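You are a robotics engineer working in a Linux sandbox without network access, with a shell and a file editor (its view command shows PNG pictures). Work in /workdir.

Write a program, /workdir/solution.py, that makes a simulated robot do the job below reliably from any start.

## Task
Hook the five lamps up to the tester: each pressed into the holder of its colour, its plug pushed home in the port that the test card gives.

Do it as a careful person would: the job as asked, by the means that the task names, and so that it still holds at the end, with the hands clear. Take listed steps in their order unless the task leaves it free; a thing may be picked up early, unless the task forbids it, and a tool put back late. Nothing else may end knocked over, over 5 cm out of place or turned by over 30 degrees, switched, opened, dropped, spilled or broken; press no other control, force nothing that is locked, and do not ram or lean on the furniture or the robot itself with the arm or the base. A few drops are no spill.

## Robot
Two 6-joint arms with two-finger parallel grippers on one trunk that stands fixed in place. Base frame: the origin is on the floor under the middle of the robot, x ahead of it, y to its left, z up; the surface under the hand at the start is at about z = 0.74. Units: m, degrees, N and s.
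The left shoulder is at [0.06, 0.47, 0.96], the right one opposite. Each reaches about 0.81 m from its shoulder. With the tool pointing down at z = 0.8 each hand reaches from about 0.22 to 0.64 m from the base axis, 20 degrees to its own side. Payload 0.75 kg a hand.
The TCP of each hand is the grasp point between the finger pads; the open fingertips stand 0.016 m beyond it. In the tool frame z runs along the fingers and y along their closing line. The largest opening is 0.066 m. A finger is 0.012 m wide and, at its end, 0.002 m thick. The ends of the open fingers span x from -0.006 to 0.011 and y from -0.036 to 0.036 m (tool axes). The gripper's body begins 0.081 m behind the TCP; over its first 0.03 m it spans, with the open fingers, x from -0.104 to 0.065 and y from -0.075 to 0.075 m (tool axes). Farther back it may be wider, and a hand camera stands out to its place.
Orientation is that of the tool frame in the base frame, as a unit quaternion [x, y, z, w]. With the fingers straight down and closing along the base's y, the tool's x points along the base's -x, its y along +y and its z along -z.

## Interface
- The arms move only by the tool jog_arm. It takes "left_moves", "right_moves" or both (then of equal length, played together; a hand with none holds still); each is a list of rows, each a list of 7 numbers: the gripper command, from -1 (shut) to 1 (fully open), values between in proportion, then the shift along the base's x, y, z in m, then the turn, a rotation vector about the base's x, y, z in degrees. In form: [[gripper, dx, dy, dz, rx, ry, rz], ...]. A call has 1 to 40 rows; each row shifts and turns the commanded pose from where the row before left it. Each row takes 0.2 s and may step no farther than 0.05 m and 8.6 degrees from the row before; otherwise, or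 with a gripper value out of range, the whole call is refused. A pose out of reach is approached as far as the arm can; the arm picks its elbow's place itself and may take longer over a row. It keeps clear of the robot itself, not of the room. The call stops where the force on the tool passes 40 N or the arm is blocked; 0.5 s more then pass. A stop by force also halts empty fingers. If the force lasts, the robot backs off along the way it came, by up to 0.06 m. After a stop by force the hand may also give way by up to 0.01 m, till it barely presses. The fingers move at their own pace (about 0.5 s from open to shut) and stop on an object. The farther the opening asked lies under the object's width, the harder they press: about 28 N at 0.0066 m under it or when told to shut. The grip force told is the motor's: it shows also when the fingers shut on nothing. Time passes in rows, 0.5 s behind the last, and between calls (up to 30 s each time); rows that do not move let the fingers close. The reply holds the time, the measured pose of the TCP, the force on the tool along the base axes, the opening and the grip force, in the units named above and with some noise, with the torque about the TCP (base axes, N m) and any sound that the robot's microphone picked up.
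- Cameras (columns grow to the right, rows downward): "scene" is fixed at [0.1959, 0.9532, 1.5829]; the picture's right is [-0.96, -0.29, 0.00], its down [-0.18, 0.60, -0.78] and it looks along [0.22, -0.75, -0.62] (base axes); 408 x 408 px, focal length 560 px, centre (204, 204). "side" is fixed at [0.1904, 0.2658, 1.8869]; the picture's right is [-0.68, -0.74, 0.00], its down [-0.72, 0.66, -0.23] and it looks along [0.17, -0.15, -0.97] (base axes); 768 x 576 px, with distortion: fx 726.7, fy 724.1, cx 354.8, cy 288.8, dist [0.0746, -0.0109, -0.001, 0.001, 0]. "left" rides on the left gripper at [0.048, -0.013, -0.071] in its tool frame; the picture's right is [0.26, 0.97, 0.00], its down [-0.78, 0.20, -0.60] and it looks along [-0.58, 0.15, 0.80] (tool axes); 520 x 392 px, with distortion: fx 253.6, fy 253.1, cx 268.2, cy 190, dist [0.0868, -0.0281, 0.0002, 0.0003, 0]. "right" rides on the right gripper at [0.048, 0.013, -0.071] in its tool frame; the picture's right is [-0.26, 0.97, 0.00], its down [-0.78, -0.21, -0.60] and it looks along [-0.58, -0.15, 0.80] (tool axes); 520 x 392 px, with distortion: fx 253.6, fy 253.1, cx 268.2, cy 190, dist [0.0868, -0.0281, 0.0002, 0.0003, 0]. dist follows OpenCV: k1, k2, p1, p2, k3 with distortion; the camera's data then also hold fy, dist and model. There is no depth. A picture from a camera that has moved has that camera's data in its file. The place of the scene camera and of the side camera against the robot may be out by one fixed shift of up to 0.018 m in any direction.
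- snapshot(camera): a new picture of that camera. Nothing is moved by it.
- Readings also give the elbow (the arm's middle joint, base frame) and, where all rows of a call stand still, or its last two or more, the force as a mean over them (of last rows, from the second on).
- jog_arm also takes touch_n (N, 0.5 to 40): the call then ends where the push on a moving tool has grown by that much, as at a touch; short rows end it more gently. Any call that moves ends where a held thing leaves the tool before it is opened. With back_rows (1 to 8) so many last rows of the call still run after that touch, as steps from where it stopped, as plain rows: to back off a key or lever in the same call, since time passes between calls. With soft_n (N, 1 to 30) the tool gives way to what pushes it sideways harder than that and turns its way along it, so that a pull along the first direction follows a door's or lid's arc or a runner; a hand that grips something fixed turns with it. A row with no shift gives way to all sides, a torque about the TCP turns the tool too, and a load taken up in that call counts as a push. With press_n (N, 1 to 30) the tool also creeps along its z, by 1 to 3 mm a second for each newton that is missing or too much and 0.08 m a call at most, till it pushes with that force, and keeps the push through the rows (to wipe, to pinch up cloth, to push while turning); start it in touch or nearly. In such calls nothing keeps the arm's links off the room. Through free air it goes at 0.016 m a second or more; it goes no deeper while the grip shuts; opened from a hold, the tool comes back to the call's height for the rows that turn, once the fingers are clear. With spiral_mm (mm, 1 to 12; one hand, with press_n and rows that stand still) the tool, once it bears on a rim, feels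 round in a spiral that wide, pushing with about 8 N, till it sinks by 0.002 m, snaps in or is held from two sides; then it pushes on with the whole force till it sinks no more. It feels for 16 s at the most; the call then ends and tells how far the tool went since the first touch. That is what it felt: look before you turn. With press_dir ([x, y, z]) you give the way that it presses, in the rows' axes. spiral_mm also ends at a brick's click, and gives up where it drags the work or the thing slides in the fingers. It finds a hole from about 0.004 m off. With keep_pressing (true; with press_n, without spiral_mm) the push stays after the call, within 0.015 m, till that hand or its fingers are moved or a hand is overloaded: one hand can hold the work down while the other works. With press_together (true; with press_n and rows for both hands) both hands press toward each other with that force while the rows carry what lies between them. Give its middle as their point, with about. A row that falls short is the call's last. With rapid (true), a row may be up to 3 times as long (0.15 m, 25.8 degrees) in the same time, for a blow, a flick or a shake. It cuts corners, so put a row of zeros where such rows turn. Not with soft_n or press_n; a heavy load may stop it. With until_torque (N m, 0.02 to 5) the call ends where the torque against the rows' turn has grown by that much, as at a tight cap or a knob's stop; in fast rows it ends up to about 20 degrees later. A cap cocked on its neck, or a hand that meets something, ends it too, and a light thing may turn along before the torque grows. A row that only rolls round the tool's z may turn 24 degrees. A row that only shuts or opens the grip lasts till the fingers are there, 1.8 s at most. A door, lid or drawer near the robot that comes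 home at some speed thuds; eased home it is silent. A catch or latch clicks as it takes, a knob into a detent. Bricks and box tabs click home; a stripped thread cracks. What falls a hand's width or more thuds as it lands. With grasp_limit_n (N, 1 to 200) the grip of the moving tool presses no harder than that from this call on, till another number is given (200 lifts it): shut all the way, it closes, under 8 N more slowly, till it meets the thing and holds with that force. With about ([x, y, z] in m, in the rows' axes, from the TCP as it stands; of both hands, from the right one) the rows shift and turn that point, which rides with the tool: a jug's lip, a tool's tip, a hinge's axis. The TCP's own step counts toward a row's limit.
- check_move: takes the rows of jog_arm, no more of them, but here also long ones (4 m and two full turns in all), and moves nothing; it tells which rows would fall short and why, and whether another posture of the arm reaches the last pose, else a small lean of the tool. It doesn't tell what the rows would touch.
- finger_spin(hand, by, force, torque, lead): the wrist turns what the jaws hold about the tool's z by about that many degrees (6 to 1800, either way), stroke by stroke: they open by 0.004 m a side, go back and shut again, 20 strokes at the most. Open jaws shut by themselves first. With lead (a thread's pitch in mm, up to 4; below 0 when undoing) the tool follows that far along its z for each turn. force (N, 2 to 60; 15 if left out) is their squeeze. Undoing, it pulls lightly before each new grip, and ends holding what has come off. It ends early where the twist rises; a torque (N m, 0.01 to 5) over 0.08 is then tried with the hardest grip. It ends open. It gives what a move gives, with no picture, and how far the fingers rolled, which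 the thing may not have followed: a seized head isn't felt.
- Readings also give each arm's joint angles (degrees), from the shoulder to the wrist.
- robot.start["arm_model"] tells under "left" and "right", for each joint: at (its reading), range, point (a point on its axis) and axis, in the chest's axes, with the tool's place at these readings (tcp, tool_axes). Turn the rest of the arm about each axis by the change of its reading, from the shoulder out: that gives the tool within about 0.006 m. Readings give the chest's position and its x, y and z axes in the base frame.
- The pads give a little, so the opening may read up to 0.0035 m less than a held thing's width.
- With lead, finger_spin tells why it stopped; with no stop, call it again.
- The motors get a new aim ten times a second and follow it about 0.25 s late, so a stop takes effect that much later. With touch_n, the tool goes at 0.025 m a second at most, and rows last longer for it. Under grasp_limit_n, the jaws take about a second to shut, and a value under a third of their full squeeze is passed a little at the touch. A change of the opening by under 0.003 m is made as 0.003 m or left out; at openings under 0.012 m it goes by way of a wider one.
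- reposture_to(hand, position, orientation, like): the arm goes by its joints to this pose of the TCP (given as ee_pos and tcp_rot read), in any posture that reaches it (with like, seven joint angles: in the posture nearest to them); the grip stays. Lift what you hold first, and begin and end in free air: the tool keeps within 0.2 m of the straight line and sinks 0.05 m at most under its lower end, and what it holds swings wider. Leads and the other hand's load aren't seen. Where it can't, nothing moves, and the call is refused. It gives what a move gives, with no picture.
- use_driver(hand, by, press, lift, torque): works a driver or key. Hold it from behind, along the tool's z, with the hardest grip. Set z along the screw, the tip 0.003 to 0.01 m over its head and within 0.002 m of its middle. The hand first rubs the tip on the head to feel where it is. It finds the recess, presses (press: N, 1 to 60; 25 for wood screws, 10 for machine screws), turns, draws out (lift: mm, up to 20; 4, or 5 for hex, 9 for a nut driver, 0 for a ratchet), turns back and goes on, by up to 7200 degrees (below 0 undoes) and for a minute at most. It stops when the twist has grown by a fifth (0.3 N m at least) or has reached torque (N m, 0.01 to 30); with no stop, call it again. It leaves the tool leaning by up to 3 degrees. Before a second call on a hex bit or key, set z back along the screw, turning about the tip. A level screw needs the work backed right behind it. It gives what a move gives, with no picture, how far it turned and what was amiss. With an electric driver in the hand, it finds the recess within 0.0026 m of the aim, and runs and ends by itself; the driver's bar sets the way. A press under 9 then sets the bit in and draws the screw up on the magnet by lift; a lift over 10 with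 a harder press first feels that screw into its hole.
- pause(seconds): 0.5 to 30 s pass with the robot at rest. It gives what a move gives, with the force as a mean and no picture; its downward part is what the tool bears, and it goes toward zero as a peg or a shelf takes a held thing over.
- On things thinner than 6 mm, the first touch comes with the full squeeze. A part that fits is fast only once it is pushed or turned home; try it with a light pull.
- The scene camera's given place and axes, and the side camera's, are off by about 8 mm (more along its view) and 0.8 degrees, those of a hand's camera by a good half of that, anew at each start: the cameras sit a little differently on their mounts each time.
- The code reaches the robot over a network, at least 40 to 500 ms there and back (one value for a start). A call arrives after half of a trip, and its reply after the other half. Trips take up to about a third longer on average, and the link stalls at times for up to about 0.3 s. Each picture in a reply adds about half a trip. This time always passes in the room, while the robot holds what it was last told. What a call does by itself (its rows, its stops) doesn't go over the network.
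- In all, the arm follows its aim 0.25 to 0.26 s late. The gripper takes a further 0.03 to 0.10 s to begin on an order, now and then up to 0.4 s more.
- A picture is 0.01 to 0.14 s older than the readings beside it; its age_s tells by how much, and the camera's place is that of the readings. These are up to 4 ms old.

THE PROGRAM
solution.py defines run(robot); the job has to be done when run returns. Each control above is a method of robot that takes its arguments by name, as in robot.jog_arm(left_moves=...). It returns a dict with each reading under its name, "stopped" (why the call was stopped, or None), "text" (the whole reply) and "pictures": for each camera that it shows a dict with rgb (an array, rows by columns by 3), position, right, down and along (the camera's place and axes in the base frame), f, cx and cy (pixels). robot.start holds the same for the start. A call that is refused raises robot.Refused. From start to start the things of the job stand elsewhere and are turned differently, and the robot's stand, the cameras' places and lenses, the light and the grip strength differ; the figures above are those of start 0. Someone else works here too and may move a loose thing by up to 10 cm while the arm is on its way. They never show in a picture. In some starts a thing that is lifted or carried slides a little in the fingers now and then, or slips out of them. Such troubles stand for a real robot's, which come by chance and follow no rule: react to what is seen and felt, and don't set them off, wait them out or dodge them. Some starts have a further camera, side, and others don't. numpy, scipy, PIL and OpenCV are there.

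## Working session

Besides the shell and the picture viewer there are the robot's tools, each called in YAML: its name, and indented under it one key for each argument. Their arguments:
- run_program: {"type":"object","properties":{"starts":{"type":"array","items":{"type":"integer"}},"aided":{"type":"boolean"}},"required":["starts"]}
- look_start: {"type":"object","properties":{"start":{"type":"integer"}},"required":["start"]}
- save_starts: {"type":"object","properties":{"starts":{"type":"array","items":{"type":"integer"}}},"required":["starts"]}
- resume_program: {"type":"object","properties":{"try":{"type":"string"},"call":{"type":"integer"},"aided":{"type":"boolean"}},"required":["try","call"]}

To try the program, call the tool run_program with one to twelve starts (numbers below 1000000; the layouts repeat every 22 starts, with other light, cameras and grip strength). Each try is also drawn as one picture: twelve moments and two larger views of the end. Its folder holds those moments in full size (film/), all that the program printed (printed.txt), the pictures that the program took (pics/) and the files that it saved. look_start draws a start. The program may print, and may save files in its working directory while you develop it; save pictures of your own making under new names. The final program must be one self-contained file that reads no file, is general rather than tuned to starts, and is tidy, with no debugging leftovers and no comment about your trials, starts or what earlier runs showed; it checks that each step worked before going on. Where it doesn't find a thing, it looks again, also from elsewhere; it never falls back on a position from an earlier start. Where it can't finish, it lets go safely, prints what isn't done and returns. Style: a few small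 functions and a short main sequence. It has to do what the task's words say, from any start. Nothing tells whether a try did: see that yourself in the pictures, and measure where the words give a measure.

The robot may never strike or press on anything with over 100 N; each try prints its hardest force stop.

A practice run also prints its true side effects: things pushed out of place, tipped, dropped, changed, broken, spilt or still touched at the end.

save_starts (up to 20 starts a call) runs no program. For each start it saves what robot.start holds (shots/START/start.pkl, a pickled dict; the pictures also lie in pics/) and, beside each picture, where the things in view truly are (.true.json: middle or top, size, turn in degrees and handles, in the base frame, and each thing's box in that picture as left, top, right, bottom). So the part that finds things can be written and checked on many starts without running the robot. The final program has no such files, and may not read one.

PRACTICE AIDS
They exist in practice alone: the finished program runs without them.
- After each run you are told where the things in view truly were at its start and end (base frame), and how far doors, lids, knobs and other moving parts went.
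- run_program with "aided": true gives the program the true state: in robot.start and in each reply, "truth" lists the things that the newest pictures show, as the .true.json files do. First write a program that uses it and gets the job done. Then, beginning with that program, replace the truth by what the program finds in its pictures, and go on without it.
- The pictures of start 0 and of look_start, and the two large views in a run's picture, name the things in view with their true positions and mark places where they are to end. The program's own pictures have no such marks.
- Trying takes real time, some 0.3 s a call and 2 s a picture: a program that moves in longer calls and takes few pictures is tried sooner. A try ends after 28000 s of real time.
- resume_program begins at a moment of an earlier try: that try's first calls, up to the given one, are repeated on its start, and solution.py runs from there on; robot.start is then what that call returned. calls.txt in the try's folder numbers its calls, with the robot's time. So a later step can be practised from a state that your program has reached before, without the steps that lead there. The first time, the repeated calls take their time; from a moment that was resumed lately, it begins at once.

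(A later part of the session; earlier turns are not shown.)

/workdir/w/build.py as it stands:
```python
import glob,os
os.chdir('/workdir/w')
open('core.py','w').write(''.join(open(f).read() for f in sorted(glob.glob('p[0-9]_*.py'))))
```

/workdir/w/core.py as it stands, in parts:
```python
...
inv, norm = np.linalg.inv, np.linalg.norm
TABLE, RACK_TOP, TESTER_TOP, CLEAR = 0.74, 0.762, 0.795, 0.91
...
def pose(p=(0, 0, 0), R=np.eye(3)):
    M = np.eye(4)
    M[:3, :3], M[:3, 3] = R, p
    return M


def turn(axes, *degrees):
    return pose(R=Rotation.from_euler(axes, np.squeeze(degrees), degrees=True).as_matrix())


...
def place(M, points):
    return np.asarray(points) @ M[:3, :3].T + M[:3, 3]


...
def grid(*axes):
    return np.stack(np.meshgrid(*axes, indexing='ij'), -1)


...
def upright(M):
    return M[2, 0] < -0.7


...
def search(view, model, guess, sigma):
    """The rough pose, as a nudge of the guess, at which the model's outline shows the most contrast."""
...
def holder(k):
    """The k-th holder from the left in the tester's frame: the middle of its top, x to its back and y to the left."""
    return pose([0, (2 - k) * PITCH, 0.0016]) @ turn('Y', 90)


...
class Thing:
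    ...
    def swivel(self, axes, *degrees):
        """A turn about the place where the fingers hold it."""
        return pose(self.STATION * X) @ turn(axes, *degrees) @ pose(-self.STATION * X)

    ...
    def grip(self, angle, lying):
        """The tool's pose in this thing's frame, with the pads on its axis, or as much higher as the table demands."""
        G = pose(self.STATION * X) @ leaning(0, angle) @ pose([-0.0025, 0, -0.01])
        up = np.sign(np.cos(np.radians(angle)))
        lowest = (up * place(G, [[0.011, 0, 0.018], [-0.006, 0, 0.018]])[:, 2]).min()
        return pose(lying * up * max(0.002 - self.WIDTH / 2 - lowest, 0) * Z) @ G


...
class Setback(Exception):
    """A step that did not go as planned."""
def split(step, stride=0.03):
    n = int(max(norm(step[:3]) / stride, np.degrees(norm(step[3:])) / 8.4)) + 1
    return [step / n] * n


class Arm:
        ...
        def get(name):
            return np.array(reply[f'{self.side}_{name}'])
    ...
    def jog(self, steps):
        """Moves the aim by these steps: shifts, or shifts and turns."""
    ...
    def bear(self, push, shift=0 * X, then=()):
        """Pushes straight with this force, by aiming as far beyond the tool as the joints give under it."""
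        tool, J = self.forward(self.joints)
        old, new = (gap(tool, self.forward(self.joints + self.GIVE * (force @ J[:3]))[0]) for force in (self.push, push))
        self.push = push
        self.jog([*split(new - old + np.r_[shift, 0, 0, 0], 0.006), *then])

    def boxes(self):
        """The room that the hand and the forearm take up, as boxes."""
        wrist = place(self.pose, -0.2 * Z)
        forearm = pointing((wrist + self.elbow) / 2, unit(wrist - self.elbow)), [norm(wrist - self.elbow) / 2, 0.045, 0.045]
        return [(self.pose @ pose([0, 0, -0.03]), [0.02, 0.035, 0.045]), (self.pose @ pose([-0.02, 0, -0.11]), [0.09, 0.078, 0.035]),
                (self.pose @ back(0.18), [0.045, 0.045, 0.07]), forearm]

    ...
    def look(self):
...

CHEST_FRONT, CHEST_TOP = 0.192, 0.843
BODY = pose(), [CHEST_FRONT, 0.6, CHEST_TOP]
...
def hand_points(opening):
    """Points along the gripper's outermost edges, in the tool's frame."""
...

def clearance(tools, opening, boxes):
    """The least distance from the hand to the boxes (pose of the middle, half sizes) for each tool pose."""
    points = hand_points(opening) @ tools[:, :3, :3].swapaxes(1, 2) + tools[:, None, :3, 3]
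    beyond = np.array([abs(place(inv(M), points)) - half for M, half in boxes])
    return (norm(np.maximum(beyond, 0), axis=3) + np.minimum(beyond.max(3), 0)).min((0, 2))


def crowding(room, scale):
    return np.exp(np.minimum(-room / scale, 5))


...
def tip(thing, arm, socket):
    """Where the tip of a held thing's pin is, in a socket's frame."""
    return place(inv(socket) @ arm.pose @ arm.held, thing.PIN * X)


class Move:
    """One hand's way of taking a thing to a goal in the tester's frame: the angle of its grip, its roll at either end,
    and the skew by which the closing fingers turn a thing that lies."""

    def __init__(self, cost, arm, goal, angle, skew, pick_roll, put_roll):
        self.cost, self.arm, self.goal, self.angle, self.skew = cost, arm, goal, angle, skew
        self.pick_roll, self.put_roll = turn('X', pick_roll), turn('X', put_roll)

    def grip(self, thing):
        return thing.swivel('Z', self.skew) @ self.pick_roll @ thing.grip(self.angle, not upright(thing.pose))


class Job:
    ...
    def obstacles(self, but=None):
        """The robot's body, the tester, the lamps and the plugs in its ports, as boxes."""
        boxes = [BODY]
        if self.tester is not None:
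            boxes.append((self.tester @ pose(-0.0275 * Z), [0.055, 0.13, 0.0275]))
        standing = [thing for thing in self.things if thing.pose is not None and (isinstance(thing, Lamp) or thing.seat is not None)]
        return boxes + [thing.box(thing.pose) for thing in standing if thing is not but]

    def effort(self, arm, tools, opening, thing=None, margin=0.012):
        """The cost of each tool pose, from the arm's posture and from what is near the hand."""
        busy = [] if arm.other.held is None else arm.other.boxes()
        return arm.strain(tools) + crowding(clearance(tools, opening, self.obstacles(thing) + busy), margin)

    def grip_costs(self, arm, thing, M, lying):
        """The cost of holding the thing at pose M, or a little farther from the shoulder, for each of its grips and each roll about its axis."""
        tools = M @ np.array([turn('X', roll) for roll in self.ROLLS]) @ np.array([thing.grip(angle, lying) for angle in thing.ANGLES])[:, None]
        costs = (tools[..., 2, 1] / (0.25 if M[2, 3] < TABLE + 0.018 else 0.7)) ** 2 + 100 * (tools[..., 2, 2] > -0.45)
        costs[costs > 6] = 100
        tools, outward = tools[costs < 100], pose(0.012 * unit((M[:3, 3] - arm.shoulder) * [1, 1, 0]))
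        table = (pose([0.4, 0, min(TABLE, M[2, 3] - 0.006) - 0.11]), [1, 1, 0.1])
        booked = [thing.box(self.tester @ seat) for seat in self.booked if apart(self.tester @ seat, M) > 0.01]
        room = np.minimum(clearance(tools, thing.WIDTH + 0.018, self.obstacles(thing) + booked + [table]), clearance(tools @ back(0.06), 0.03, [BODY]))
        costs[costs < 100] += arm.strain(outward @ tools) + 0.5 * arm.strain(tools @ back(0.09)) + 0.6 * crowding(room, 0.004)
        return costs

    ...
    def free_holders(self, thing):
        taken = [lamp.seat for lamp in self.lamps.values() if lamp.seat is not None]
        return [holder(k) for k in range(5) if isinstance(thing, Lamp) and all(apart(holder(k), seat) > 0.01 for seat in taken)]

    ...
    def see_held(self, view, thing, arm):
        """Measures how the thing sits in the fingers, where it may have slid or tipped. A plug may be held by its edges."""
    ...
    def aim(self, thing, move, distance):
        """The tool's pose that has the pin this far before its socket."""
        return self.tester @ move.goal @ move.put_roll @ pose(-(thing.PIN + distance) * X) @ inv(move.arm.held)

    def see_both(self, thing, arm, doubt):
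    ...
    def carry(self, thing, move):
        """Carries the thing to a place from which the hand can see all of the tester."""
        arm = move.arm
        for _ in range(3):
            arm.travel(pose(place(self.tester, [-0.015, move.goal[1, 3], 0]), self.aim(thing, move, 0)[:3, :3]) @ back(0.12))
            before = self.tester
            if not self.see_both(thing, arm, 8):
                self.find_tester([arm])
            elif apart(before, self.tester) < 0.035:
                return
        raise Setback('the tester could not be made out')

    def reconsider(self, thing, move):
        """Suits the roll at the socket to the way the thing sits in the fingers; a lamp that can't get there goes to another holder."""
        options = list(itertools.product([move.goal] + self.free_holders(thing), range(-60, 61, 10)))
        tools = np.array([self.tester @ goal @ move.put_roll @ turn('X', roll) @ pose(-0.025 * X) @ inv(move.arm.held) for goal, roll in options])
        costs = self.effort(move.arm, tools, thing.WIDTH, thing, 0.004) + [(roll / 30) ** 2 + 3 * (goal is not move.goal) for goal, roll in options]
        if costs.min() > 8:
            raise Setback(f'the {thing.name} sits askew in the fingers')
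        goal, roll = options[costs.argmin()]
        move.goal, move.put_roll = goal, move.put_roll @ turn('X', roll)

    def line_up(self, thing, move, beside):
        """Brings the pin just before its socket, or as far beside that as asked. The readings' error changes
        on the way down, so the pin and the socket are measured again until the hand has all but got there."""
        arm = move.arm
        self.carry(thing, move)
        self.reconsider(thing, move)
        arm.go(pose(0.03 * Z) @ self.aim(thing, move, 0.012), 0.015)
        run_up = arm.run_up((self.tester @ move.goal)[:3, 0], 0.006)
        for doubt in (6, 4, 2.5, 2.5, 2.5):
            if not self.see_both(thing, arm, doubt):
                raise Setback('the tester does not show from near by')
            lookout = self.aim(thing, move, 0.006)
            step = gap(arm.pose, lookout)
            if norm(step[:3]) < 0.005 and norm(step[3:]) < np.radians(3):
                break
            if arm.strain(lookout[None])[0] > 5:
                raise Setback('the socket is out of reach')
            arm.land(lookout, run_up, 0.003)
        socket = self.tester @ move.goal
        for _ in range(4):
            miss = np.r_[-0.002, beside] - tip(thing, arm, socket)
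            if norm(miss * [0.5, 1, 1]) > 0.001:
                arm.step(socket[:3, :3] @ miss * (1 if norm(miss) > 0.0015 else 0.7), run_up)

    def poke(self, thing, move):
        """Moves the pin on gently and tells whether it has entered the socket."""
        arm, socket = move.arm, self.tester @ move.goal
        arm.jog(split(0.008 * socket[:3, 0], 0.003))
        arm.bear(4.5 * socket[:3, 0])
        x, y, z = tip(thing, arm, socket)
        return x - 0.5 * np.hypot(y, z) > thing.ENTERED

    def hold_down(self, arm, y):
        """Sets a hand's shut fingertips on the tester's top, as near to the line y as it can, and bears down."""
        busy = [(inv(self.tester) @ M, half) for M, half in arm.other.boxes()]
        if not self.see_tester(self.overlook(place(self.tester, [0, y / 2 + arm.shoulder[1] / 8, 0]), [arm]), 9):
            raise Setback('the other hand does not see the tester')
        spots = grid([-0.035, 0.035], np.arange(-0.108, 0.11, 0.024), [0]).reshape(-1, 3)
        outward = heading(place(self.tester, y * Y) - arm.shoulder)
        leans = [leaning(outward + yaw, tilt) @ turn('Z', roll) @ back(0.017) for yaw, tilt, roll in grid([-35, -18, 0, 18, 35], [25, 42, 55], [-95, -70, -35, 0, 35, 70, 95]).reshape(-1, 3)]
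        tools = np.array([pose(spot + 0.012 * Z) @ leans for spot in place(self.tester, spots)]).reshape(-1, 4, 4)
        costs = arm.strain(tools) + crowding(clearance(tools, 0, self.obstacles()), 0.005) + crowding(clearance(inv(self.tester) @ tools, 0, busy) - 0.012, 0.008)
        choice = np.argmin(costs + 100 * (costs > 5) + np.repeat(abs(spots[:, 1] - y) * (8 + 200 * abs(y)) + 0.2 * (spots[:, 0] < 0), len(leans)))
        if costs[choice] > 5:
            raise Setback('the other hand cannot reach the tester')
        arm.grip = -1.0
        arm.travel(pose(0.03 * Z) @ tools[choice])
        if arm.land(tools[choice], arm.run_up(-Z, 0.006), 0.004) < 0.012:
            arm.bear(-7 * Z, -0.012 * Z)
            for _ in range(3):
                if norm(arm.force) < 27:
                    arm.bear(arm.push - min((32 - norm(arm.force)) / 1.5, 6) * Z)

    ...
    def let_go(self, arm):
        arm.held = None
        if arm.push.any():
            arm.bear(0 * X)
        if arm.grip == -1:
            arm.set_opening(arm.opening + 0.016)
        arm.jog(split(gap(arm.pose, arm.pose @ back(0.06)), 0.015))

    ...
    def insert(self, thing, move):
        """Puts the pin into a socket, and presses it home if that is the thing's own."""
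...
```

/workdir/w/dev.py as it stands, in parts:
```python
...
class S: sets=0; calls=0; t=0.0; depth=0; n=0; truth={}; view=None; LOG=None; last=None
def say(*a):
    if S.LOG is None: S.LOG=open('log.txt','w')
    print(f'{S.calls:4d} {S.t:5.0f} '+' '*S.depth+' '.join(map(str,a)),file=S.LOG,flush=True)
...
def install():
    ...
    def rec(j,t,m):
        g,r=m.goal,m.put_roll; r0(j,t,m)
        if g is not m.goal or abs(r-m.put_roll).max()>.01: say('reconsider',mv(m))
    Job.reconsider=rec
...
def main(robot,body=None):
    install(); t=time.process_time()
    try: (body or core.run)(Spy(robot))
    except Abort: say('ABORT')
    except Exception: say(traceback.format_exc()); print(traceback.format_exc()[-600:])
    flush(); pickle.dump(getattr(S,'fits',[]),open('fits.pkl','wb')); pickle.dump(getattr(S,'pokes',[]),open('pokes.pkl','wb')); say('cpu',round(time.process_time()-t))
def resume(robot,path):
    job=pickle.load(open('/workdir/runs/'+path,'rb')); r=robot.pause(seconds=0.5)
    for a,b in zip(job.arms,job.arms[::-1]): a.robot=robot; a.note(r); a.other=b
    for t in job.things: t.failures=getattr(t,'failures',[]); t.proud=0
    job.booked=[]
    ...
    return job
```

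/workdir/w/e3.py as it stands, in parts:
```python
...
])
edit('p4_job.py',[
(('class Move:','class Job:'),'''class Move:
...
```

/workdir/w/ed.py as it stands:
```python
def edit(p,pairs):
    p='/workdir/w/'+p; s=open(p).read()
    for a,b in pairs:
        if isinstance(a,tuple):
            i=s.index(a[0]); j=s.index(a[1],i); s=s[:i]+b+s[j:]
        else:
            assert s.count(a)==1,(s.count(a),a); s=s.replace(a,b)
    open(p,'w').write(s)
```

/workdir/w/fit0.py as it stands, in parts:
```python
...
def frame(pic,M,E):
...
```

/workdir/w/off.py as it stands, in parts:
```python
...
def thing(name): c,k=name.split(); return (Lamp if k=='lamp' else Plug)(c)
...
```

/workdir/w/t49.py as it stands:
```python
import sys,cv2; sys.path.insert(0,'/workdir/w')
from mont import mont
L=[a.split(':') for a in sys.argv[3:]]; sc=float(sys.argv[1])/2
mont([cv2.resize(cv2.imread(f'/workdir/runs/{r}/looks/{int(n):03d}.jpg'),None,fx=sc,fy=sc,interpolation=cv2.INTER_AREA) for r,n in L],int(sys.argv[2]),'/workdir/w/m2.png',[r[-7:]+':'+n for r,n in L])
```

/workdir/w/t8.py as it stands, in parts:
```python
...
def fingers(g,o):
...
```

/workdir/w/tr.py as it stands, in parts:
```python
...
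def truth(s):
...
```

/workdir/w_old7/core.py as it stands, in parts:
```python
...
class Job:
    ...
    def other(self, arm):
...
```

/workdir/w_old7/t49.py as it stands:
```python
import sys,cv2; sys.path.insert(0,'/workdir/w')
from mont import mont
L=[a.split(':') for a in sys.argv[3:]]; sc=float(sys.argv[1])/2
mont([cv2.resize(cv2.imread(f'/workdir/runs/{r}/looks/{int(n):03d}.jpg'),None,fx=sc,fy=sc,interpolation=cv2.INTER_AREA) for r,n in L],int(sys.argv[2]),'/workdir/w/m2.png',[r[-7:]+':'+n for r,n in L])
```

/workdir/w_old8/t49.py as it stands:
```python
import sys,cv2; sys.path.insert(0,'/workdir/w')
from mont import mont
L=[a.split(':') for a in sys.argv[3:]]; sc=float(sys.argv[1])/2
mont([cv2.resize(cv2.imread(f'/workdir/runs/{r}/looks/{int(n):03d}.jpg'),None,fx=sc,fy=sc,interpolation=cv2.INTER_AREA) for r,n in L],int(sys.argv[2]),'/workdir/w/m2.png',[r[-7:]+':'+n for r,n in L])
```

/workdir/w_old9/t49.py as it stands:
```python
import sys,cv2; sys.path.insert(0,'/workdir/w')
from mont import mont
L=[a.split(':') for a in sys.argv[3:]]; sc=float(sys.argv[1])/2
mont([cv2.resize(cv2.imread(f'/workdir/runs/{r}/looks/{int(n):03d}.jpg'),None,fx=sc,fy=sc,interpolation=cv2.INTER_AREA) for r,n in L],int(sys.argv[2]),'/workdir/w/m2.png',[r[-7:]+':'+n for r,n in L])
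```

```bash
cd /workdir/w; python3 t49.py 1 3 043_start163:10 043_start163:11 043_start163:12 043_start163:16 043_start163:17 043_start163:19; awk '$1>=73 && $1<=165' ../runs/043_start163/log.txt | grep -v "fit " | cut -c1-160 | head -50
```

```text
  73   171   #19 look left [419. 156. 931.] [44. 22. 86. -9. 66. 48.]
  73   171  find -> (545,136,753 h-123 e-3) true [0.532, 0.151, 0.751] tilt 90
  73   171  plan -> left cost 8.38 angle 145 skew 26 rolls -80,-10 goal (0,96,2 h0 e-90)
  75   179   #20 look left [551. 163. 858.] [30. 46. 57.  6. 69. 80.]
  75   179   plan -> left cost 8.06 angle 145 skew 26 rolls -80,-10 goal (0,96,2 h0 e-90)
  75   179  approach -> left cost 8.06 angle 145 skew 26 rolls -80,-10 goal (0,96,2 h0 e-90)
  77   191   land -> off [1.9 -0.1 1.2 -0.2 -0.5 -0.2] z794 w6.0 k0.9 (-64.1 4N) (2.4 3N) (1.2 2N)
  78   191   #21 look left [533. 164. 794.] [31. 48. 67.  5. 57. 84.]
  79   192      > left hand out of reach, approached as far as the arm can: row 3 (row 3: joint 2 at its end (1 is at the shoulder); short by 0.002 m and 5.0 de
  80   193      > left hand out of reach, approached as far as the arm can: row 1 (row 1: joint 2 at its end (1 is at the shoulder); short by 0.001 m and 8.0 de
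  81   194      > left hand out of reach, approached as far as the arm can: row 1 (row 1: joint 2 at its end (1 is at the shoulder); short by 0.002 m and 8.0 de
  82   194      > left hand out of reach, approached as far as the arm can: row 1 (row 1: joint 2 at its end (1 is at the shoulder); short by 0.002 m and 8.0 de
  82   194   land -> off [3.8 -6.7 -59.5 79.0 138.5 19.4] z739 w1.8 k9.9 (-55.0 2N) (-49.8 2N) (-50.8 2N) (-54.4 2N) (-59.5 6N)
  82   194   !! SETBACK the fingers did not get round the orange lamp
  82   194  PRINT the fingers did not get round the orange lamp; trying again
  82   194  recover 
  83   195      > left hand out of reach, approached as far as the arm can: row 2 (row 2: joint 2 at its end (1 is at the shoulder); short by 0.013 m and 0.0 de
  83   195  find orange lamp
  84   196      > left hand out of reach, approached as far as the arm can: row 2 (row 2: joint 2 at its end (1 is at the shoulder); short by 0.026 m and 0.0 de
  86   199   #22 look left [454. 137. 915.] [43. 31. 73. -7. 70. 45.]
  86   199  find -> (538,139,757 h-124 e-1) true [0.532, 0.151, 0.751] tilt 90
  86   199  plan -> left cost 9.06 angle 150 skew -13 rolls -60,10 goal (0,96,2 h0 e-90)
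  88   208   #23 look left [547. 230. 835.] [10. 43. 83. 60. 60. 26.]
  88   208   plan -> left cost 8.66 angle 145 skew 26 rolls -80,-10 goal (0,96,2 h0 e-90)
  90   221   #24 look left [516. 180. 830.] [30. 40. 75.  8. 57. 80.]
  90   221   plan -> left cost 9.03 angle 145 skew 26 rolls -80,-10 goal (0,96,2 h0 e-90)
  90   221  approach -> left cost 9.03 angle 145 skew 26 rolls -80,-10 goal (0,96,2 h0 e-90)
  92   232   land -> off [-0.8 0.4 0.4 -0.6 -0.2 -0.9] z796 w6.0 k0.9 (-33.2 4N) (5.8 2N) (0.4 2N)
  93   232   #25 look left [534. 162. 797.] [31. 48. 66.  8. 58. 81.]
  95   237   land -> off [0.3 0.7 0.0 -0.6 -0.4 0.5] z759 w1.8 k1.2 (-37.4 2N) (0.8 4N) (0.0 4N)
  96   238  pick -> opening 0.0194 off [0.8 0.0 -0.3 0.0 0.0 0.0]
  97   239   left (299,18,746 h-177 e0)
 100   250     #26 look left [443.  40. 860.] [ 63.  39.  91. -82.  46. 114.]
 100   250     see_held -> [0.9 -0.3 -10.5 0.1 24.5 -0.6]
 102   254     #27 look left [410.  30. 816.] [  69.   52.   95. -112.   67.  147.]
 102   254     see_held -> [0.8 -0.5 -11.7 0.1 25.8 -0.7]
 104   265     #28 look left [510.  -8. 880.] [  60.   56.   74. -118.   61.  139.]
 104   265     see_held -> [0.8 -0.5 -12.2 0.2 26.1 -0.6]
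 104   265     !! SETBACK the tester does not show from near by
 107   276        > left hand out of reach, approached as far as the arm can: row 1 (row 1: the arm would meet the robot's body; short by 0.019 m and 0.0 degree
 108   277        > left hand out of reach, approached as far as the arm can: row 1 (row 1: the arm would meet the robot's body; short by 0.018 m and 1.0 degree
 109   278        > left hand out of reach, approached as far as the arm can: row 1 (row 1: the arm would meet the robot's body; short by 0.018 m and 1.0 degree
 110   278     #29 look left [398.  21. 820.] [  71.   57.   92. -115.   76.  153.]
 110   278     see_held -> [0.8 -0.6 -12.3 0.2 26.2 -0.5]
 112   289     #30 look left [509.  -6. 881.] [  60.   58.   73. -119.   64.  140.]
 112   289     see_held -> [0.7 -0.5 -12.7 0.2 26.6 -0.3]
 112   289     !! SETBACK the tester does not show from near by
 114   301        > left hand out of reach, approached as far as the arm can: row 10 (row 10: the arm would meet the robot's body; short by 0.027 m and 0.0 degr
 115   302        > left hand out of reach, approached as far as the arm can: row 1 (row 1: the arm would meet the robot's body; short by 0.02 m and 0.0 degrees
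 116   302        > left hand out of reach, approached as far as the arm can: row 1 (row 1: the arm would meet the robot's body; short by 0.023 m and 0.0 degree
```

View /workdir/w/m2.png

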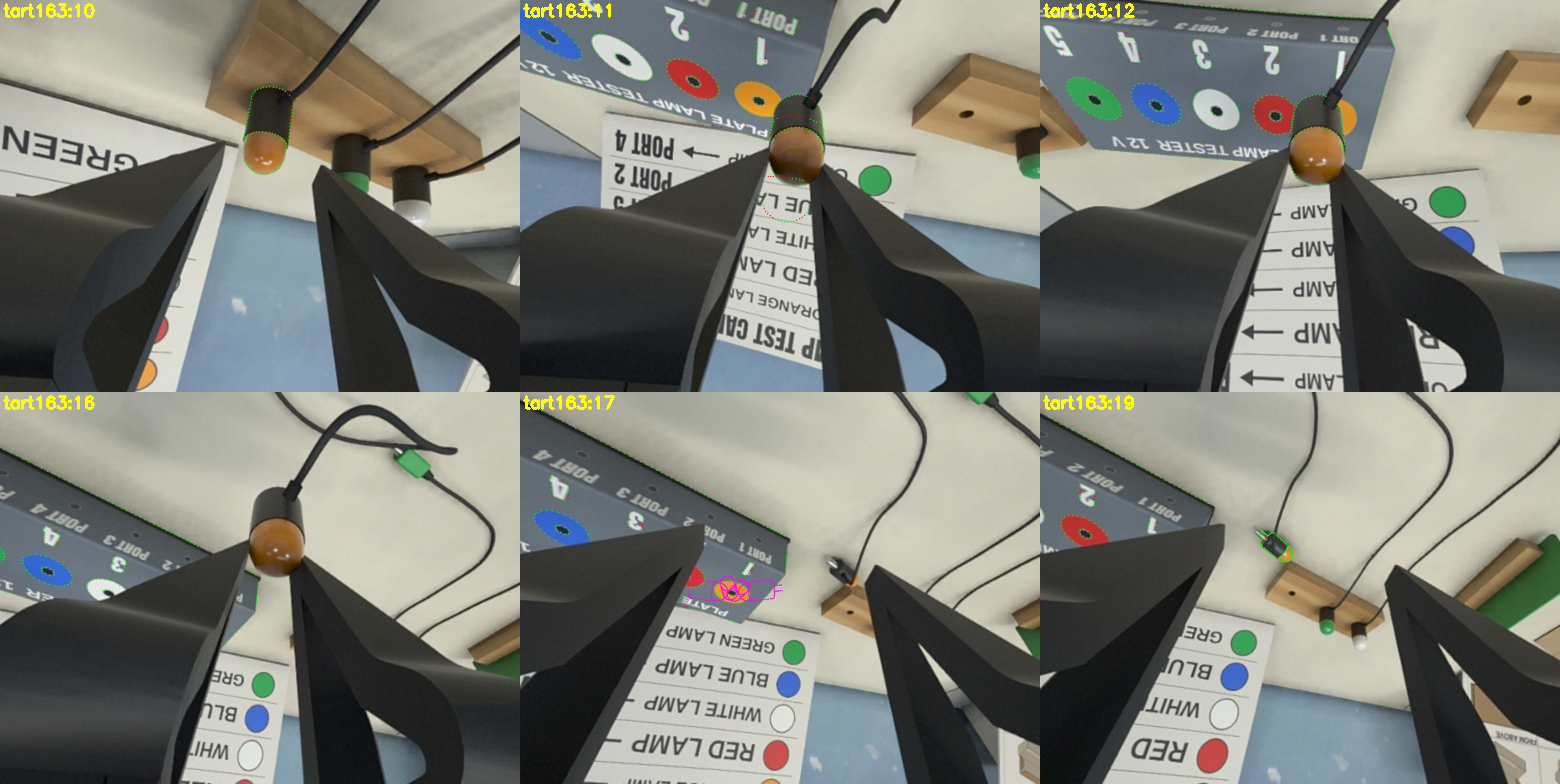

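```bash
cd /workdir/w; grep -n "white lamp" ../runs/043_start172/log.txt | head -3; awk '/=========== white lamp/{f=1} f' ../runs/043_start172/log.txt | grep -v "fit \|out of reach, app" | cut -c1-170 | head -90
```

```text
15:  11    28    fit white lamp 0.47 (545,-365,750 h-60 e0) FAIL
16:  11    28    fit white lamp 0.35 (544,-174,795 h0 e-90) FAIL
17:  11    28    fit white lamp 0.41 (559,-297,750 h36 e0) FAIL
 337   778 mount =========== white lamp
 337   778  plan -> left cost 2.52 angle 125 skew 0 rolls 50,50 goal (0,0,2 h0 e-90)
 340   788   #63 look left [449. 391. 852.] [  -4.   13.  128.   67.   35. -109.]
 340   788  approach -> left cost 2.43 angle 125 skew 0 rolls 40,50 goal (0,0,2 h0 e-90)
 342   799   land -> off [0.7 0.2 1.3 -0.0 -1.1 -0.2] z819 w6.0 k3.4 (-32.5 4N) (4.0 4N) (1.3 5N)
 343   799   #64 look left [489. 385. 818.] [   1.   21.  123.   72.   23. -103.]
 345   804   land -> off [1.0 -0.7 -0.4 -0.2 0.3 -0.4] z793 w1.8 k3.8 (-24.4 5N) (-1.6 6N) (-0.4 4N)
 346   805  pick -> opening 0.0197 off [-0.2 0.0 -0.5 0.0 -0.0 -0.0]
 352   826   laid (264,13,746 h169 e0)
 354   830     #65 look left [463.  17. 894.] [ 47.  33.  82.  10.  29. -14.]
 354   830     see_held -> [5.1 -0.3 -1.7 -0.0 -1.7 -0.2]
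 356   832     #66 look left [515. -35. 900.] [46. 49. 52.  7. 44. -6.]
 356   832     see_held -> [5.1 -0.3 -1.8 -0.0 -1.7 -0.2]
 358   837     land -> off [-0.9 0.4 -1.4 0.0 0.0 -0.1] z860 w3.0 k1.6 (-39.5 -2N) (-4.6 4N) (-1.4 4N)
 359   837     #67 look left [513. -44. 861.] [47. 53. 51.  9. 40. -8.]
 359   837     see_held -> [5.1 -0.3 -1.8 -0.0 -1.6 -0.2]
 365   849    poke MISS (-3.2 -2.5 -0.4) (-0.1 -5.1 2.1) q53,53 slip 5,-2
 368   854     #68 look left [458.  13. 911.] [47. 32. 81.  9. 30. -8.]
 368   854     see_held -> [4.0 -0.3 1.6 -0.0 -12.2 -0.1]
 370   857     #69 look left [513. -42. 907.] [47. 66. 14.  5. 73. -3.]
 370   857     see_held -> [4.2 -0.3 1.8 -0.0 -12.3 0.1]
 370   857     !! SETBACK the socket is out of reach
 374   861     #70 look left [475.  -6. 912.] [47. 44. 53.  6. 58. -5.]
 374   861     see_held -> [3.9 -0.4 1.6 -0.0 -12.6 0.1]
 374   861     !! SETBACK the white lamp sits askew in the fingers
 377   865     #71 look left [477.  -1. 924.] [47. 42. 57.  5. 55. -5.]
 377   865     see_held -> [4.1 -0.2 1.6 -0.1 -12.4 0.4]
 377   865     !! SETBACK the white lamp sits askew in the fingers
 381   870     #72 look left [468.  -6. 921.] [48. 41. 59.  7. 54. -5.]
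 381   870     see_held -> [3.9 -0.3 1.6 -0.0 -12.7 0.1]
 381   870     !! SETBACK the white lamp sits askew in the fingers
 382   872    !! SETBACK the white lamp did not go into its socket
 382   872  PRINT the white lamp did not go into its socket; trying again
 382   872  recover 
 383   874   set_down 
 385   879    #73 look left [322. 157. 913.] [ 55.  11. 106. -13.  57.  62.]
 387   889       > stopped in row 2 (left hand): the force on the tool passed its limit at 48 N (the readings are from after the stop); the commanded pose is now the meas
 387   889    land -> off [-1.3 1.2 -42.4 -2.0 -1.9 0.8] z750 w3.0 k2.0 (-39.9 32N) (-42.4 6N)
 387   889    !! SETBACK the left arm was stopped
 389   892  find white lamp
 392   902   #74 look right [365. -10. 908.] [ 63.  37.  65. -19.  70.  68.]
 395   914   #75 look left [393.  32. 908.] [ 58.  33.  74. -16.  60.  50.]
 398   926   #76 look right [300.  -4. 928.] [ 67.  34.  66. -10.  77.  68.]
 401   938   #77 look left [493.  40. 895.] [ 51.  40.  66. -23.  51.  47.]
 404   951   #78 look right [364. -14. 911.] [ 63.  36.  67. -20.  70.  68.]
 407   963   #79 look left [392.  34. 908.] [ 58.  32.  74. -16.  61.  49.]
 410   974   #80 look right [305.  -8. 928.] [ 66.  34.  66. -11.  78.  68.]
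 413   986   #81 look left [489.  38. 890.] [ 51.  40.  66. -23.  52.  47.]
 416   998   #82 look right [ 420. -156.  927.] [44. 22. 85. -8. 66. 47.]
 419  1007   #83 look left [415. 155. 926.] [45. 22. 86. -8. 66. 48.]
 419  1007  find -> (475,230,750 h114 e-6) true [0.49, 0.24, 0.751] tilt 90
 419  1007  plan -> left cost 6.77 angle 180 skew 0 rolls -90,-180 goal (-220,70,-44 h50 e0)
 421  1017   #84 look left [480. 218. 858.] [ 29.  31.  85.   5.  60. -39.]
 421  1017  approach -> left cost 1.32 angle 180 skew 0 rolls -90,-180 goal (-220,70,-44 h50 e0)
 422  1022   land -> off [-0.2 -4.0 3.8 0.1 -0.3 -0.2] z793 w6.0 k1.1 (-64.5 4N) (3.8 2N)
 423  1022   #85 look left [492. 227. 789.] [ 28.  39.  84.   3.  53. -39.]
 426  1029      > stopped in row 8 (left hand): the force on the tool passed its limit at 40 N (the readings are from after the stop); the commanded pose is now the measu
 426  1029   land -> off [-5.4 -1.9 -15.0 0.5 1.0 -0.3] z764 w1.8 k1.1 (-24.5 2N) (-14.3 20N) (-13.7 28N) (-15.0 2N)
 426  1029   !! SETBACK the left arm was stopped
 426  1029  PRINT the left arm was stopped; trying again
 426  1029  recover 
 427  1031  find white lamp
 429  1034   #86 look left [422. 239. 938.] [ 36.  12.  98. -10.  62.  40.]
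 429  1034  find -> (485,230,752 h119 e-6) true [0.49, 0.24, 0.75] tilt 90
 429  1034  plan -> left cost 7.70 angle 180 skew 0 rolls -90,-180 goal (-220,70,-44 h50 e0)
 431  1045   #87 look left [490. 219. 863.] [ 29.  31.  83.   5.  61. -35.]
 431  1045  approach -> left cost 2.31 angle 180 skew 0 rolls -90,-180 goal (-220,70,-44 h50 e0)
 432  1049   land -> off [1.5 -5.6 0.6 0.5 0.1 -0.2] z794 w6.0 k1.1 (-68.2 3N) (0.6 3N)
 433  1049   #88 look left [491. 227. 794.] [ 28.  38.  85.   3.  53. -37.]
 435  1054      > stopped in row 8 (left hand): the force on the tool passed its limit at 40 N (the readings are from after the stop); the commanded pose is now the measu
 435  1054   land -> off [-6.0 -0.8 -20.6 0.2 1.1 0.3] z759 w1.8 k1.1 (-34.5 3N) (-19.6 28N) (-20.6 0N)
 435  1054   !! SETBACK the left arm was stopped
 435  1054  PRINT the left arm was stopped; trying again
 435  1054  recover 
 436  1056  find white lamp
 438  1059   #89 look left [423. 238. 941.] [36. 13. 97. -9. 63. 40.]
 438  1059  find -> (485,229,750 h120 e-4) true [0.49, 0.24, 0.75] tilt 90
 438  1059  plan -> left cost 8.69 angle 180 skew 0 rolls -90,-180 goal (-220,70,-44 h50 e0)
 440  1069   #90 look left [490. 217. 861.] [ 29.  32.  82.   4.  62. -32.]
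 440  1069   plan -> left cost 8.66 angle 180 skew 0 rolls -90,-180 goal (-220,70,-44 h50 e0)
 440  1069  approach -> left cost 8.66 angle 180 skew 0 rolls -90,-180 goal (-220,70,-44 h50 e0)
 441  1078   land -> off [-0.0 -4.7 3.6 -0.1 -0.5 -0.0] z795 w6.0 k1.1 (-65.8 5N) (3.6 2N)
 442  1078   #91 look left [492. 226. 791.] [ 29.  39.  84.   2.  54. -37.]
 444  1083      > stopped in row 8 (left hand): the force on the tool passed its limit at 40 N (the readings are from after the stop); the commanded pose is now the measu
 444  1083   land -> off [-5.5 0.9 -20.4 0.4 1.4 -0.2] z760 w1.8 k1.1 (-31.4 2N) (-19.4 26N) (-20.4 1N)
 444  1083   !! SETBACK the left arm was stopped
 444  1083  PRINT the left arm was stopped; trying again
 444  1083  recover 
 445  1084  find white lamp
 447  1088   #92 look left [423. 238. 940.] [ 36.  13.  97. -10.  63.  40.]
```

```bash
cd /workdir/w; python3 t49.py 1 3 043_start172:65 043_start172:67 043_start172:69 043_start172:73 043_start172:84 043_start172:85
```

```text
(no output)
```

View /workdir/w/m2.png

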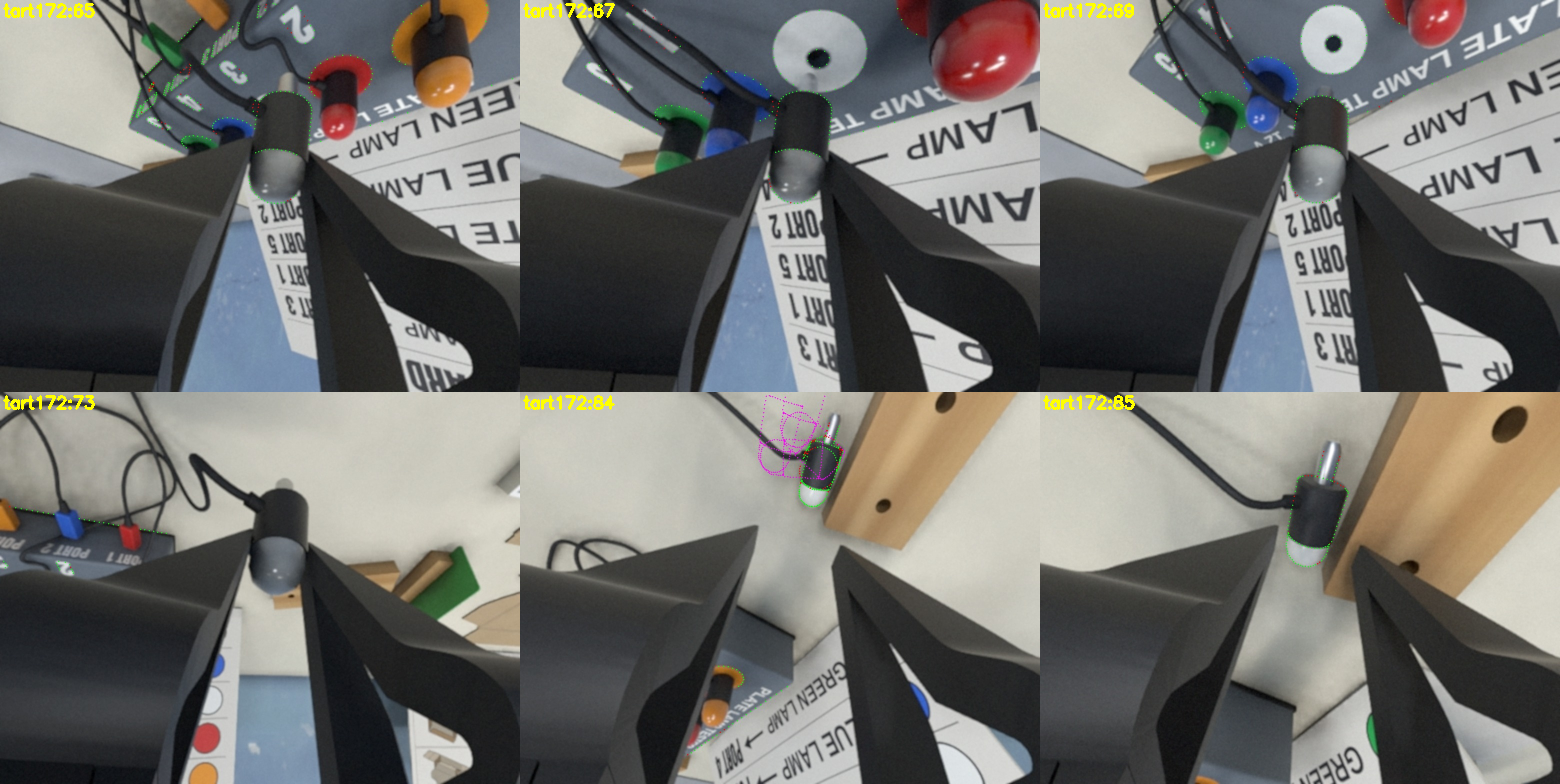

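```bash
cd /workdir/w; cat > t84.py <<'E'
import glob,re,sys
for d in sorted(glob.glob('/workdir/runs/03[5-9]*')+glob.glob('/workdir/runs/043*')):
    out=[];name='';last=None
    for l in open(d+'/log.txt'):
        if 'mount =====' in l: name=l.split()[-2][0]+l.split()[-1][0].upper()
        if 'approach ->' in l: ang=l.split('angle ')[1].split()[0]; last=(0,0,0)
        m=re.search(r'see_held -> \[(.*)\]',l)
        if m and last:
            v=list(map(float,m[1].split())); c=(v[0],v[2],v[4])
            if abs(c[0]-last[0])>4.5 or abs(c[2]-last[2])>8: out.append(f'{name}{ang}({c[0]:.0f},{c[1]:.0f},{c[2]:.0f})')
            last=c
        if 'poke MISS' in l: out.append('m')
        if 'SETBACK' in l and 'askew' in l: out.append('A')
    s=' '.join(out)
    if '(' in s: print(d[-12:],s)
E
python3 t84.py
cd ..; cat > solution.py <<'E'
import sys; sys.path.insert(0,'/workdir/w')
from core import *
def run(robot):
    r=robot.pause(seconds=0.5); print(r['left_ee_pos'],r['left_joint angles'])
    ims=[robot.snapshot(camera=c)['pictures'][c]['rgb'] for c in ('scene','left')]
    cv2.imwrite('/workdir/w/m2.png',np.hstack([cv2.resize(i,(int(i.shape[1]*700/i.shape[0]),700)) for i in ims])[...,::-1])
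E
```

```text
s/036_start0 m bL135(-11,10,-1)
/036_start10 gP25(-5,1,2) m m m m m m m m m m m m m m m
/036_start16 m oL110(1,5,-18)
s/036_start6 rL130(9,2,-4)
s/036_start7 bL125(-0,4,-8)
s/036_start8 gP25(4,-0,-8) oP30(6,2,2) oP30(5,4,-7) m m m oP30(3,10,-16) m oP30(4,13,-24) oP30(3,14,-37) oP30(-1,16,-41)
s/036_start9 gL135(2,4,-10)
037_start111 m m m wL145(-0,6,-12) oP30(-5,1,2)
037_start112 wP20(1,-3,10) wP20(2,2,-2)
037_start116 m gL120(1,3,-9)
037_start125 rL135(1,2,-8) m m
037_start126 wP25(-1,-3,12) m wP25(-2,7,-14) m m
037_start127 wL115(4,4,-8)
039_start137 m gP25(-6,4,-7) m
039_start140 wL125(1,5,-9) A A A A A m
039_start141 rL130(-12,6,-3)
039_start142 wP35(-1,-8,15) wP35(-4,-11,30) wP35(2,-13,26) wP35(-4,-10,4) wP35(-4,-5,-12) wP35(3,-18,19) wP35(2,-16,6) wP35(0,-19,26) wP35(-2,-22,58) wP35(7,-13,37) A A A wP20(4,15,-31)
039_start146 rL140(9,5,-25) rL125(2,8,-17)
043_start162 gP25(5,1,-7)
043_start163 oL125(11,6,-26) A A A A A oL145(1,-10,24)
043_start167 gP25(-5,5,-2) wP25(6,-2,-2)
043_start172 oL125(5,5,-12) wL125(5,-2,-2) m wL125(4,2,-12) A A A
```

resume_program:
  try: "043_start163"
  call: 63
  aided: true

```text
start 163: the program ran to its end; ended at 144 s after 3 calls; force stops 1, the hardest at 66 N; side effects: lamp orange is still touched; picture: runs/044_start163/film.png
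truly, at the start (base frame, m): orange lamp lead middle [0.454, 0.171, 0.747]; orange plate lamp middle [0.593, 0.188, 0.774], turned -104.0 degrees; orange lamp plug middle [0.379, 0.036, 0.746], turned -106.0 degrees; red lamp lead middle [0.384, -0.252, 0.747]; red plate lamp middle [0.537, -0.276, 0.774], turned -90.0 degrees; red lamp plug middle [0.312, -0.132, 0.746], turned -97.0 degrees; white lamp lead middle [0.458, 0.328, 0.747]; white plate lamp middle [0.621, 0.295, 0.774], turned -104.0 degrees; white lamp plug middle [0.327, 0.276, 0.746], turned 48.0 degrees; blue lamp lead middle [0.371, -0.324, 0.747]; blue plate lamp middle [0.538, -0.331, 0.774], turned -90.0 degrees; blue lamp plug middle [0.257, -0.242, 0.746], turned 123.0 degrees; green lamp lead middle [0.453, 0.255, 0.747]; green plate lamp middle [0.607, 0.241, 0.774], turned -104.0 degrees; green lamp plug middle [0.353, 0.156, 0.746], turned -97.0 degrees; lamp tester middle [0.533, -0.059, 0.768], turned -105.0 degrees
truly, at the end (base frame, m): orange lamp lead middle [0.387, 0.105, 0.79]; orange plate lamp middle [0.441, 0.134, 0.848], turned 31.0 degrees; orange lamp plug middle [0.326, -0.012, 0.746], turned -17.0 degrees; red lamp lead middle [0.384, -0.252, 0.747]; red plate lamp middle [0.537, -0.276, 0.774], turned -90.0 degrees; red lamp plug middle [0.312, -0.132, 0.746], turned -97.0 degrees; white lamp lead middle [0.458, 0.329, 0.747]; white plate lamp middle [0.621, 0.295, 0.774], turned -106.0 degrees; white lamp plug middle [0.327, 0.276, 0.746], turned 28.0 degrees; blue lamp lead middle [0.371, -0.324, 0.747]; blue plate lamp middle [0.538, -0.331, 0.774], turned -90.0 degrees; blue lamp plug middle [0.257, -0.242, 0.746], turned 123.0 degrees; green lamp lead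 middle [0.452, 0.256, 0.747]; green plate lamp middle [0.605, 0.242, 0.774], turned -106.0 degrees; green lamp plug middle [0.353, 0.156, 0.746], turned -84.0 degrees; lamp rack middle [0.605, 0.241, 0.751], turned -106.0 degrees
truly, parts that move: brown kit mailer right inner wall turns from 90 (shut) to 0 (open) degrees: 0 at the start, 0 to 0 on the way, 0 at the end
[0.3982, 0.1398, 0.8306] [30.9, 38.9, 0.0, 129.4, 144.5, 71.2, 3.2]
```

View /workdir/w/m2.png

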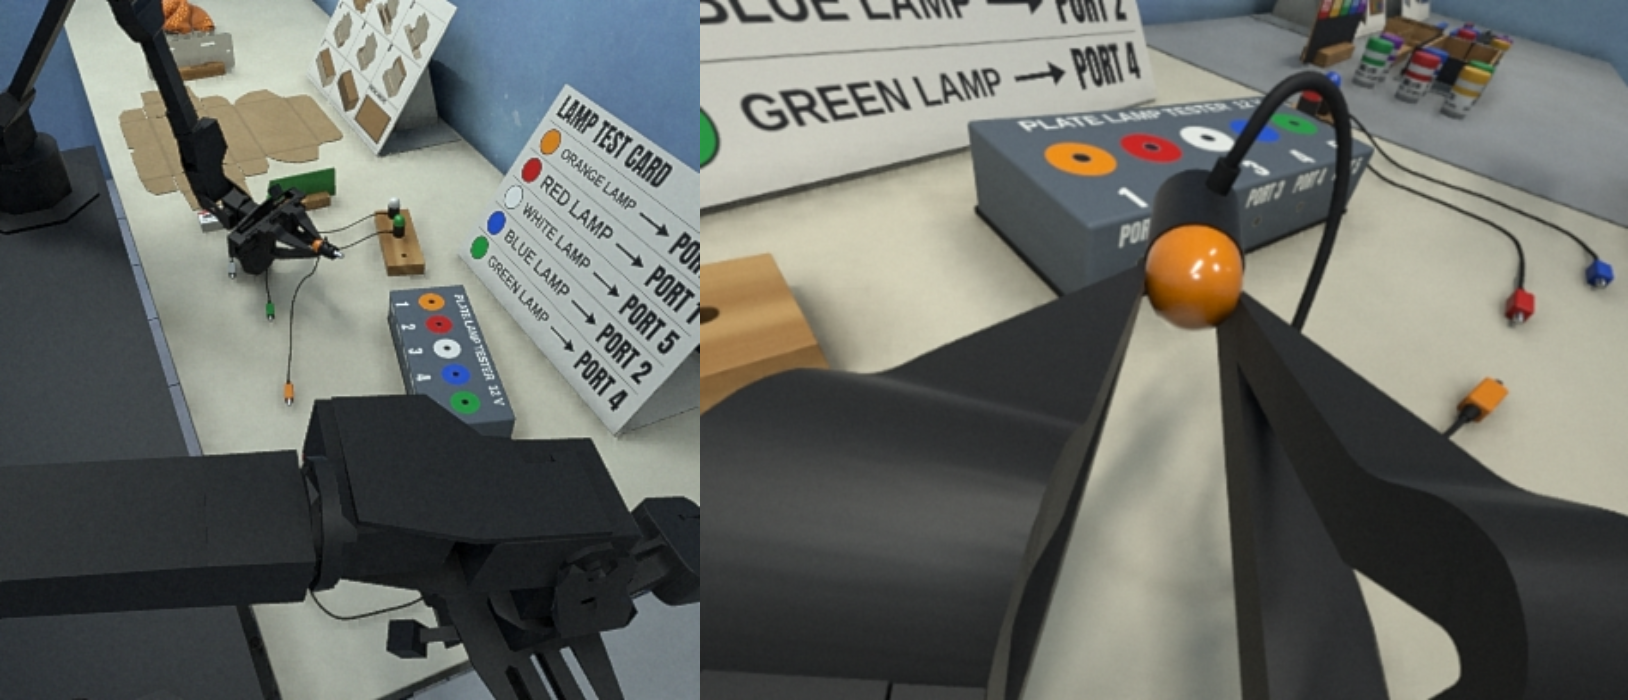

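```bash
cd /workdir/w; python3 - <<'E'
from ed import edit
edit('p4_job.py',[
(("def clearance(","def crowding"),'''def clearance(tools, opening, boxes):
    """For each tool pose, the least distance from the hand to the boxes (pose of the middle, half sizes) and from its body to the table."""
    hand = hand_points(opening)
    points = hand @ tools[:, :3, :3].swapaxes(1, 2) + tools[:, None, :3, 3]
    beyond = np.array([abs(place(inv(M), points)) - half for M, half in boxes])
    over_table = points[:, hand[:, 2] < -0.05, 2].min(1) - TABLE - 0.012
    return np.minimum((norm(np.maximum(beyond, 0), axis=3) + np.minimum(beyond.max(3), 0)).min((0, 2)), over_table)


'''),
('''    """Where the tip of a held thing's pin is, in a socket's frame."""
    return place(inv(socket) @ arm.pose @ arm.held, thing.PIN * X)
''','''    """Where the round tip of a held thing's pin is, in a socket's frame."""
    return place(inv(socket) @ arm.pose @ arm.held, (thing.PIN - TIP_RADIUS) * X) + TIP_RADIUS * X
'''),
("CHEST_FRONT, CHEST_TOP = 0.192, 0.843","CHEST_FRONT, CHEST_TOP, TIP_RADIUS = 0.192, 0.843, 0.0025"),
('''its roll at either end,
    and the skew by which the closing fingers turn a thing that lies."""''','''its roll at either end,
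    the skew by which the closing fingers turn a thing that lies, and the slant at which the pin meets the socket."""'''),
("        self.pick_roll, self.put_roll = turn('X', pick_roll), turn('X', put_roll)\n","        self.pick_roll, self.put_roll, self.slant = turn('X', pick_roll), turn('X', put_roll), 0\n"),
("""        table = (pose([0.4, 0, min(TABLE, M[2, 3] - 0.006) - 0.11]), [1, 1, 0.1])
""",""),
("self.obstacles(thing) + booked + [table])","self.obstacles(thing) + booked)"),
("""        return self.tester @ move.goal @ move.put_roll @ pose(-(thing.PIN + distance) * X) @ inv(move.arm.held)
""","""        return self.tester @ move.goal @ move.put_roll @ poised(thing, distance, move.slant) @ inv(move.arm.held)
"""),
("class Move:",'''def poised(thing, distance, slant):
    """The pose, in a socket's frame, of a thing whose tip stands this far before it."""
    return pose(-(distance + TIP_RADIUS) * X) @ turn('Y', slant) @ pose((TIP_RADIUS - thing.PIN) * X)


class Move:'''),
(("    def reconsider(","    def line_up"),'''    def reconsider(self, thing, move):
        """Suits the roll at the socket to the way the thing sits in the fingers. A lamp may also go in at a slant, or to another holder."""
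        slants = range(-24, 25, 8) if upright(move.goal) else [0]
        options = list(itertools.product([move.goal] + self.free_holders(thing), range(-60, 61, 10), slants))
        tools = np.array([self.tester @ goal @ move.put_roll @ turn('X', roll) @ poised(thing, 0.012, slant) for goal, roll, slant in options]) @ inv(move.arm.held)
        costs = self.effort(move.arm, tools, thing.WIDTH, thing, 0.004)
        costs += [(roll / 30) ** 2 + 3 * (goal is not move.goal) + abs(slant) / 7 for goal, roll, slant in options]
        if costs.min() > 9:
            raise Setback(f'the {thing.name} sits askew in the fingers')
        move.goal, roll, move.slant = options[costs.argmin()]
        move.put_roll = move.put_roll @ turn('X', roll)

'''),
('''        arm.bear(4.5 * socket[:3, 0])
        x, y, z''','''        arm.bear(4.5 * socket[:3, 0])
        if move.slant:
            self.straighten(thing, move)
        x, y, z'''),
("    def poke(self",'''    def straighten(self, thing, move):
        """With the tip caught in the socket, shifts the hand over it, so that the thing swings straight in the fingers."""
        arm, socket = move.arm, self.tester @ move.goal
        arm.held, move.slant = arm.held @ thing.swivel('Y', -move.slant), 0
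        for _ in range(2):
            arm.jog(split(socket[:3, :3] @ (tip(thing, arm, socket) * [0, -1, -1]), 0.003))
            self.see_held(arm.look(), thing, arm)

    def poke(self'''),
("""        busy = [(inv(self.tester) @ M, half) for M, half in arm.other.boxes()]
        if not""","""        before = self.tester
        if not"""),
("""        spots = grid([-0.035, 0.035], np.arange(-0.108""","""        busy = [(self.tester @ inv(before) @ M, half) for M, half in arm.other.boxes()]
        spots = grid([-0.035, 0.035], np.arange(-0.108"""),
("clearance(inv(self.tester) @ tools, 0, busy)","clearance(tools, 0, busy)"),
])
edit('dev.py',[("if g is not m.goal or abs(r-m.put_roll).max()>.01: say('reconsider',mv(m))","if g is not m.goal or abs(r-m.put_roll).max()>.01 or m.slant: say('reconsider',mv(m),'slant',m.slant)")])
E
python3 build.py; python3 lint.py
cd ..; cat > solution.py <<'E'
import sys; sys.path.insert(0,'/workdir/w')
import dev
from core import *
def straighten(self, thing, move):
    arm, socket = move.arm, self.tester @ move.goal
    def show(w):
        self.see_held(arm.look(), thing, arm)
        t=dev.S.truth.get(thing.colour+' plate lamp',{})
        dev.say(w,'tip',tip(thing,arm,socket)*1000,'axis',np.degrees((inv(socket)@arm.pose@arm.held)[1:3,0]),'F',arm.force,t.get('centre'),t.get('tilt'))
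    show('poked')
    for _ in range(4):
        axis=(inv(socket)@arm.pose@arm.held)[:3,0]
        arm.jog(split(socket[:3,:3]@(axis*[0,1,1])*0.022,0.003))
        show('moved')
    move.slant=0
Job.straighten=straighten
def body(robot):
    job=dev.resume(robot,'043_start163/state_20.pkl')
    t=job.lamps['orange']; a=job.arms[0]
    m=Move(3.5,a,t.home,125,0,0,10)
    a.grip=-1.0; a.held=inv(t.grip(125,False)); dev.S.held=a.held; t.handled=True
    job.insert(t,m); job.let_go(a); a.look()
def run(robot): dev.main(robot, body)
E
```

```text
finger_model unused {'eye'}
read_digits unused {'middle'}
unknown attrs set()
never used set()
1422 lines, longest 190
```

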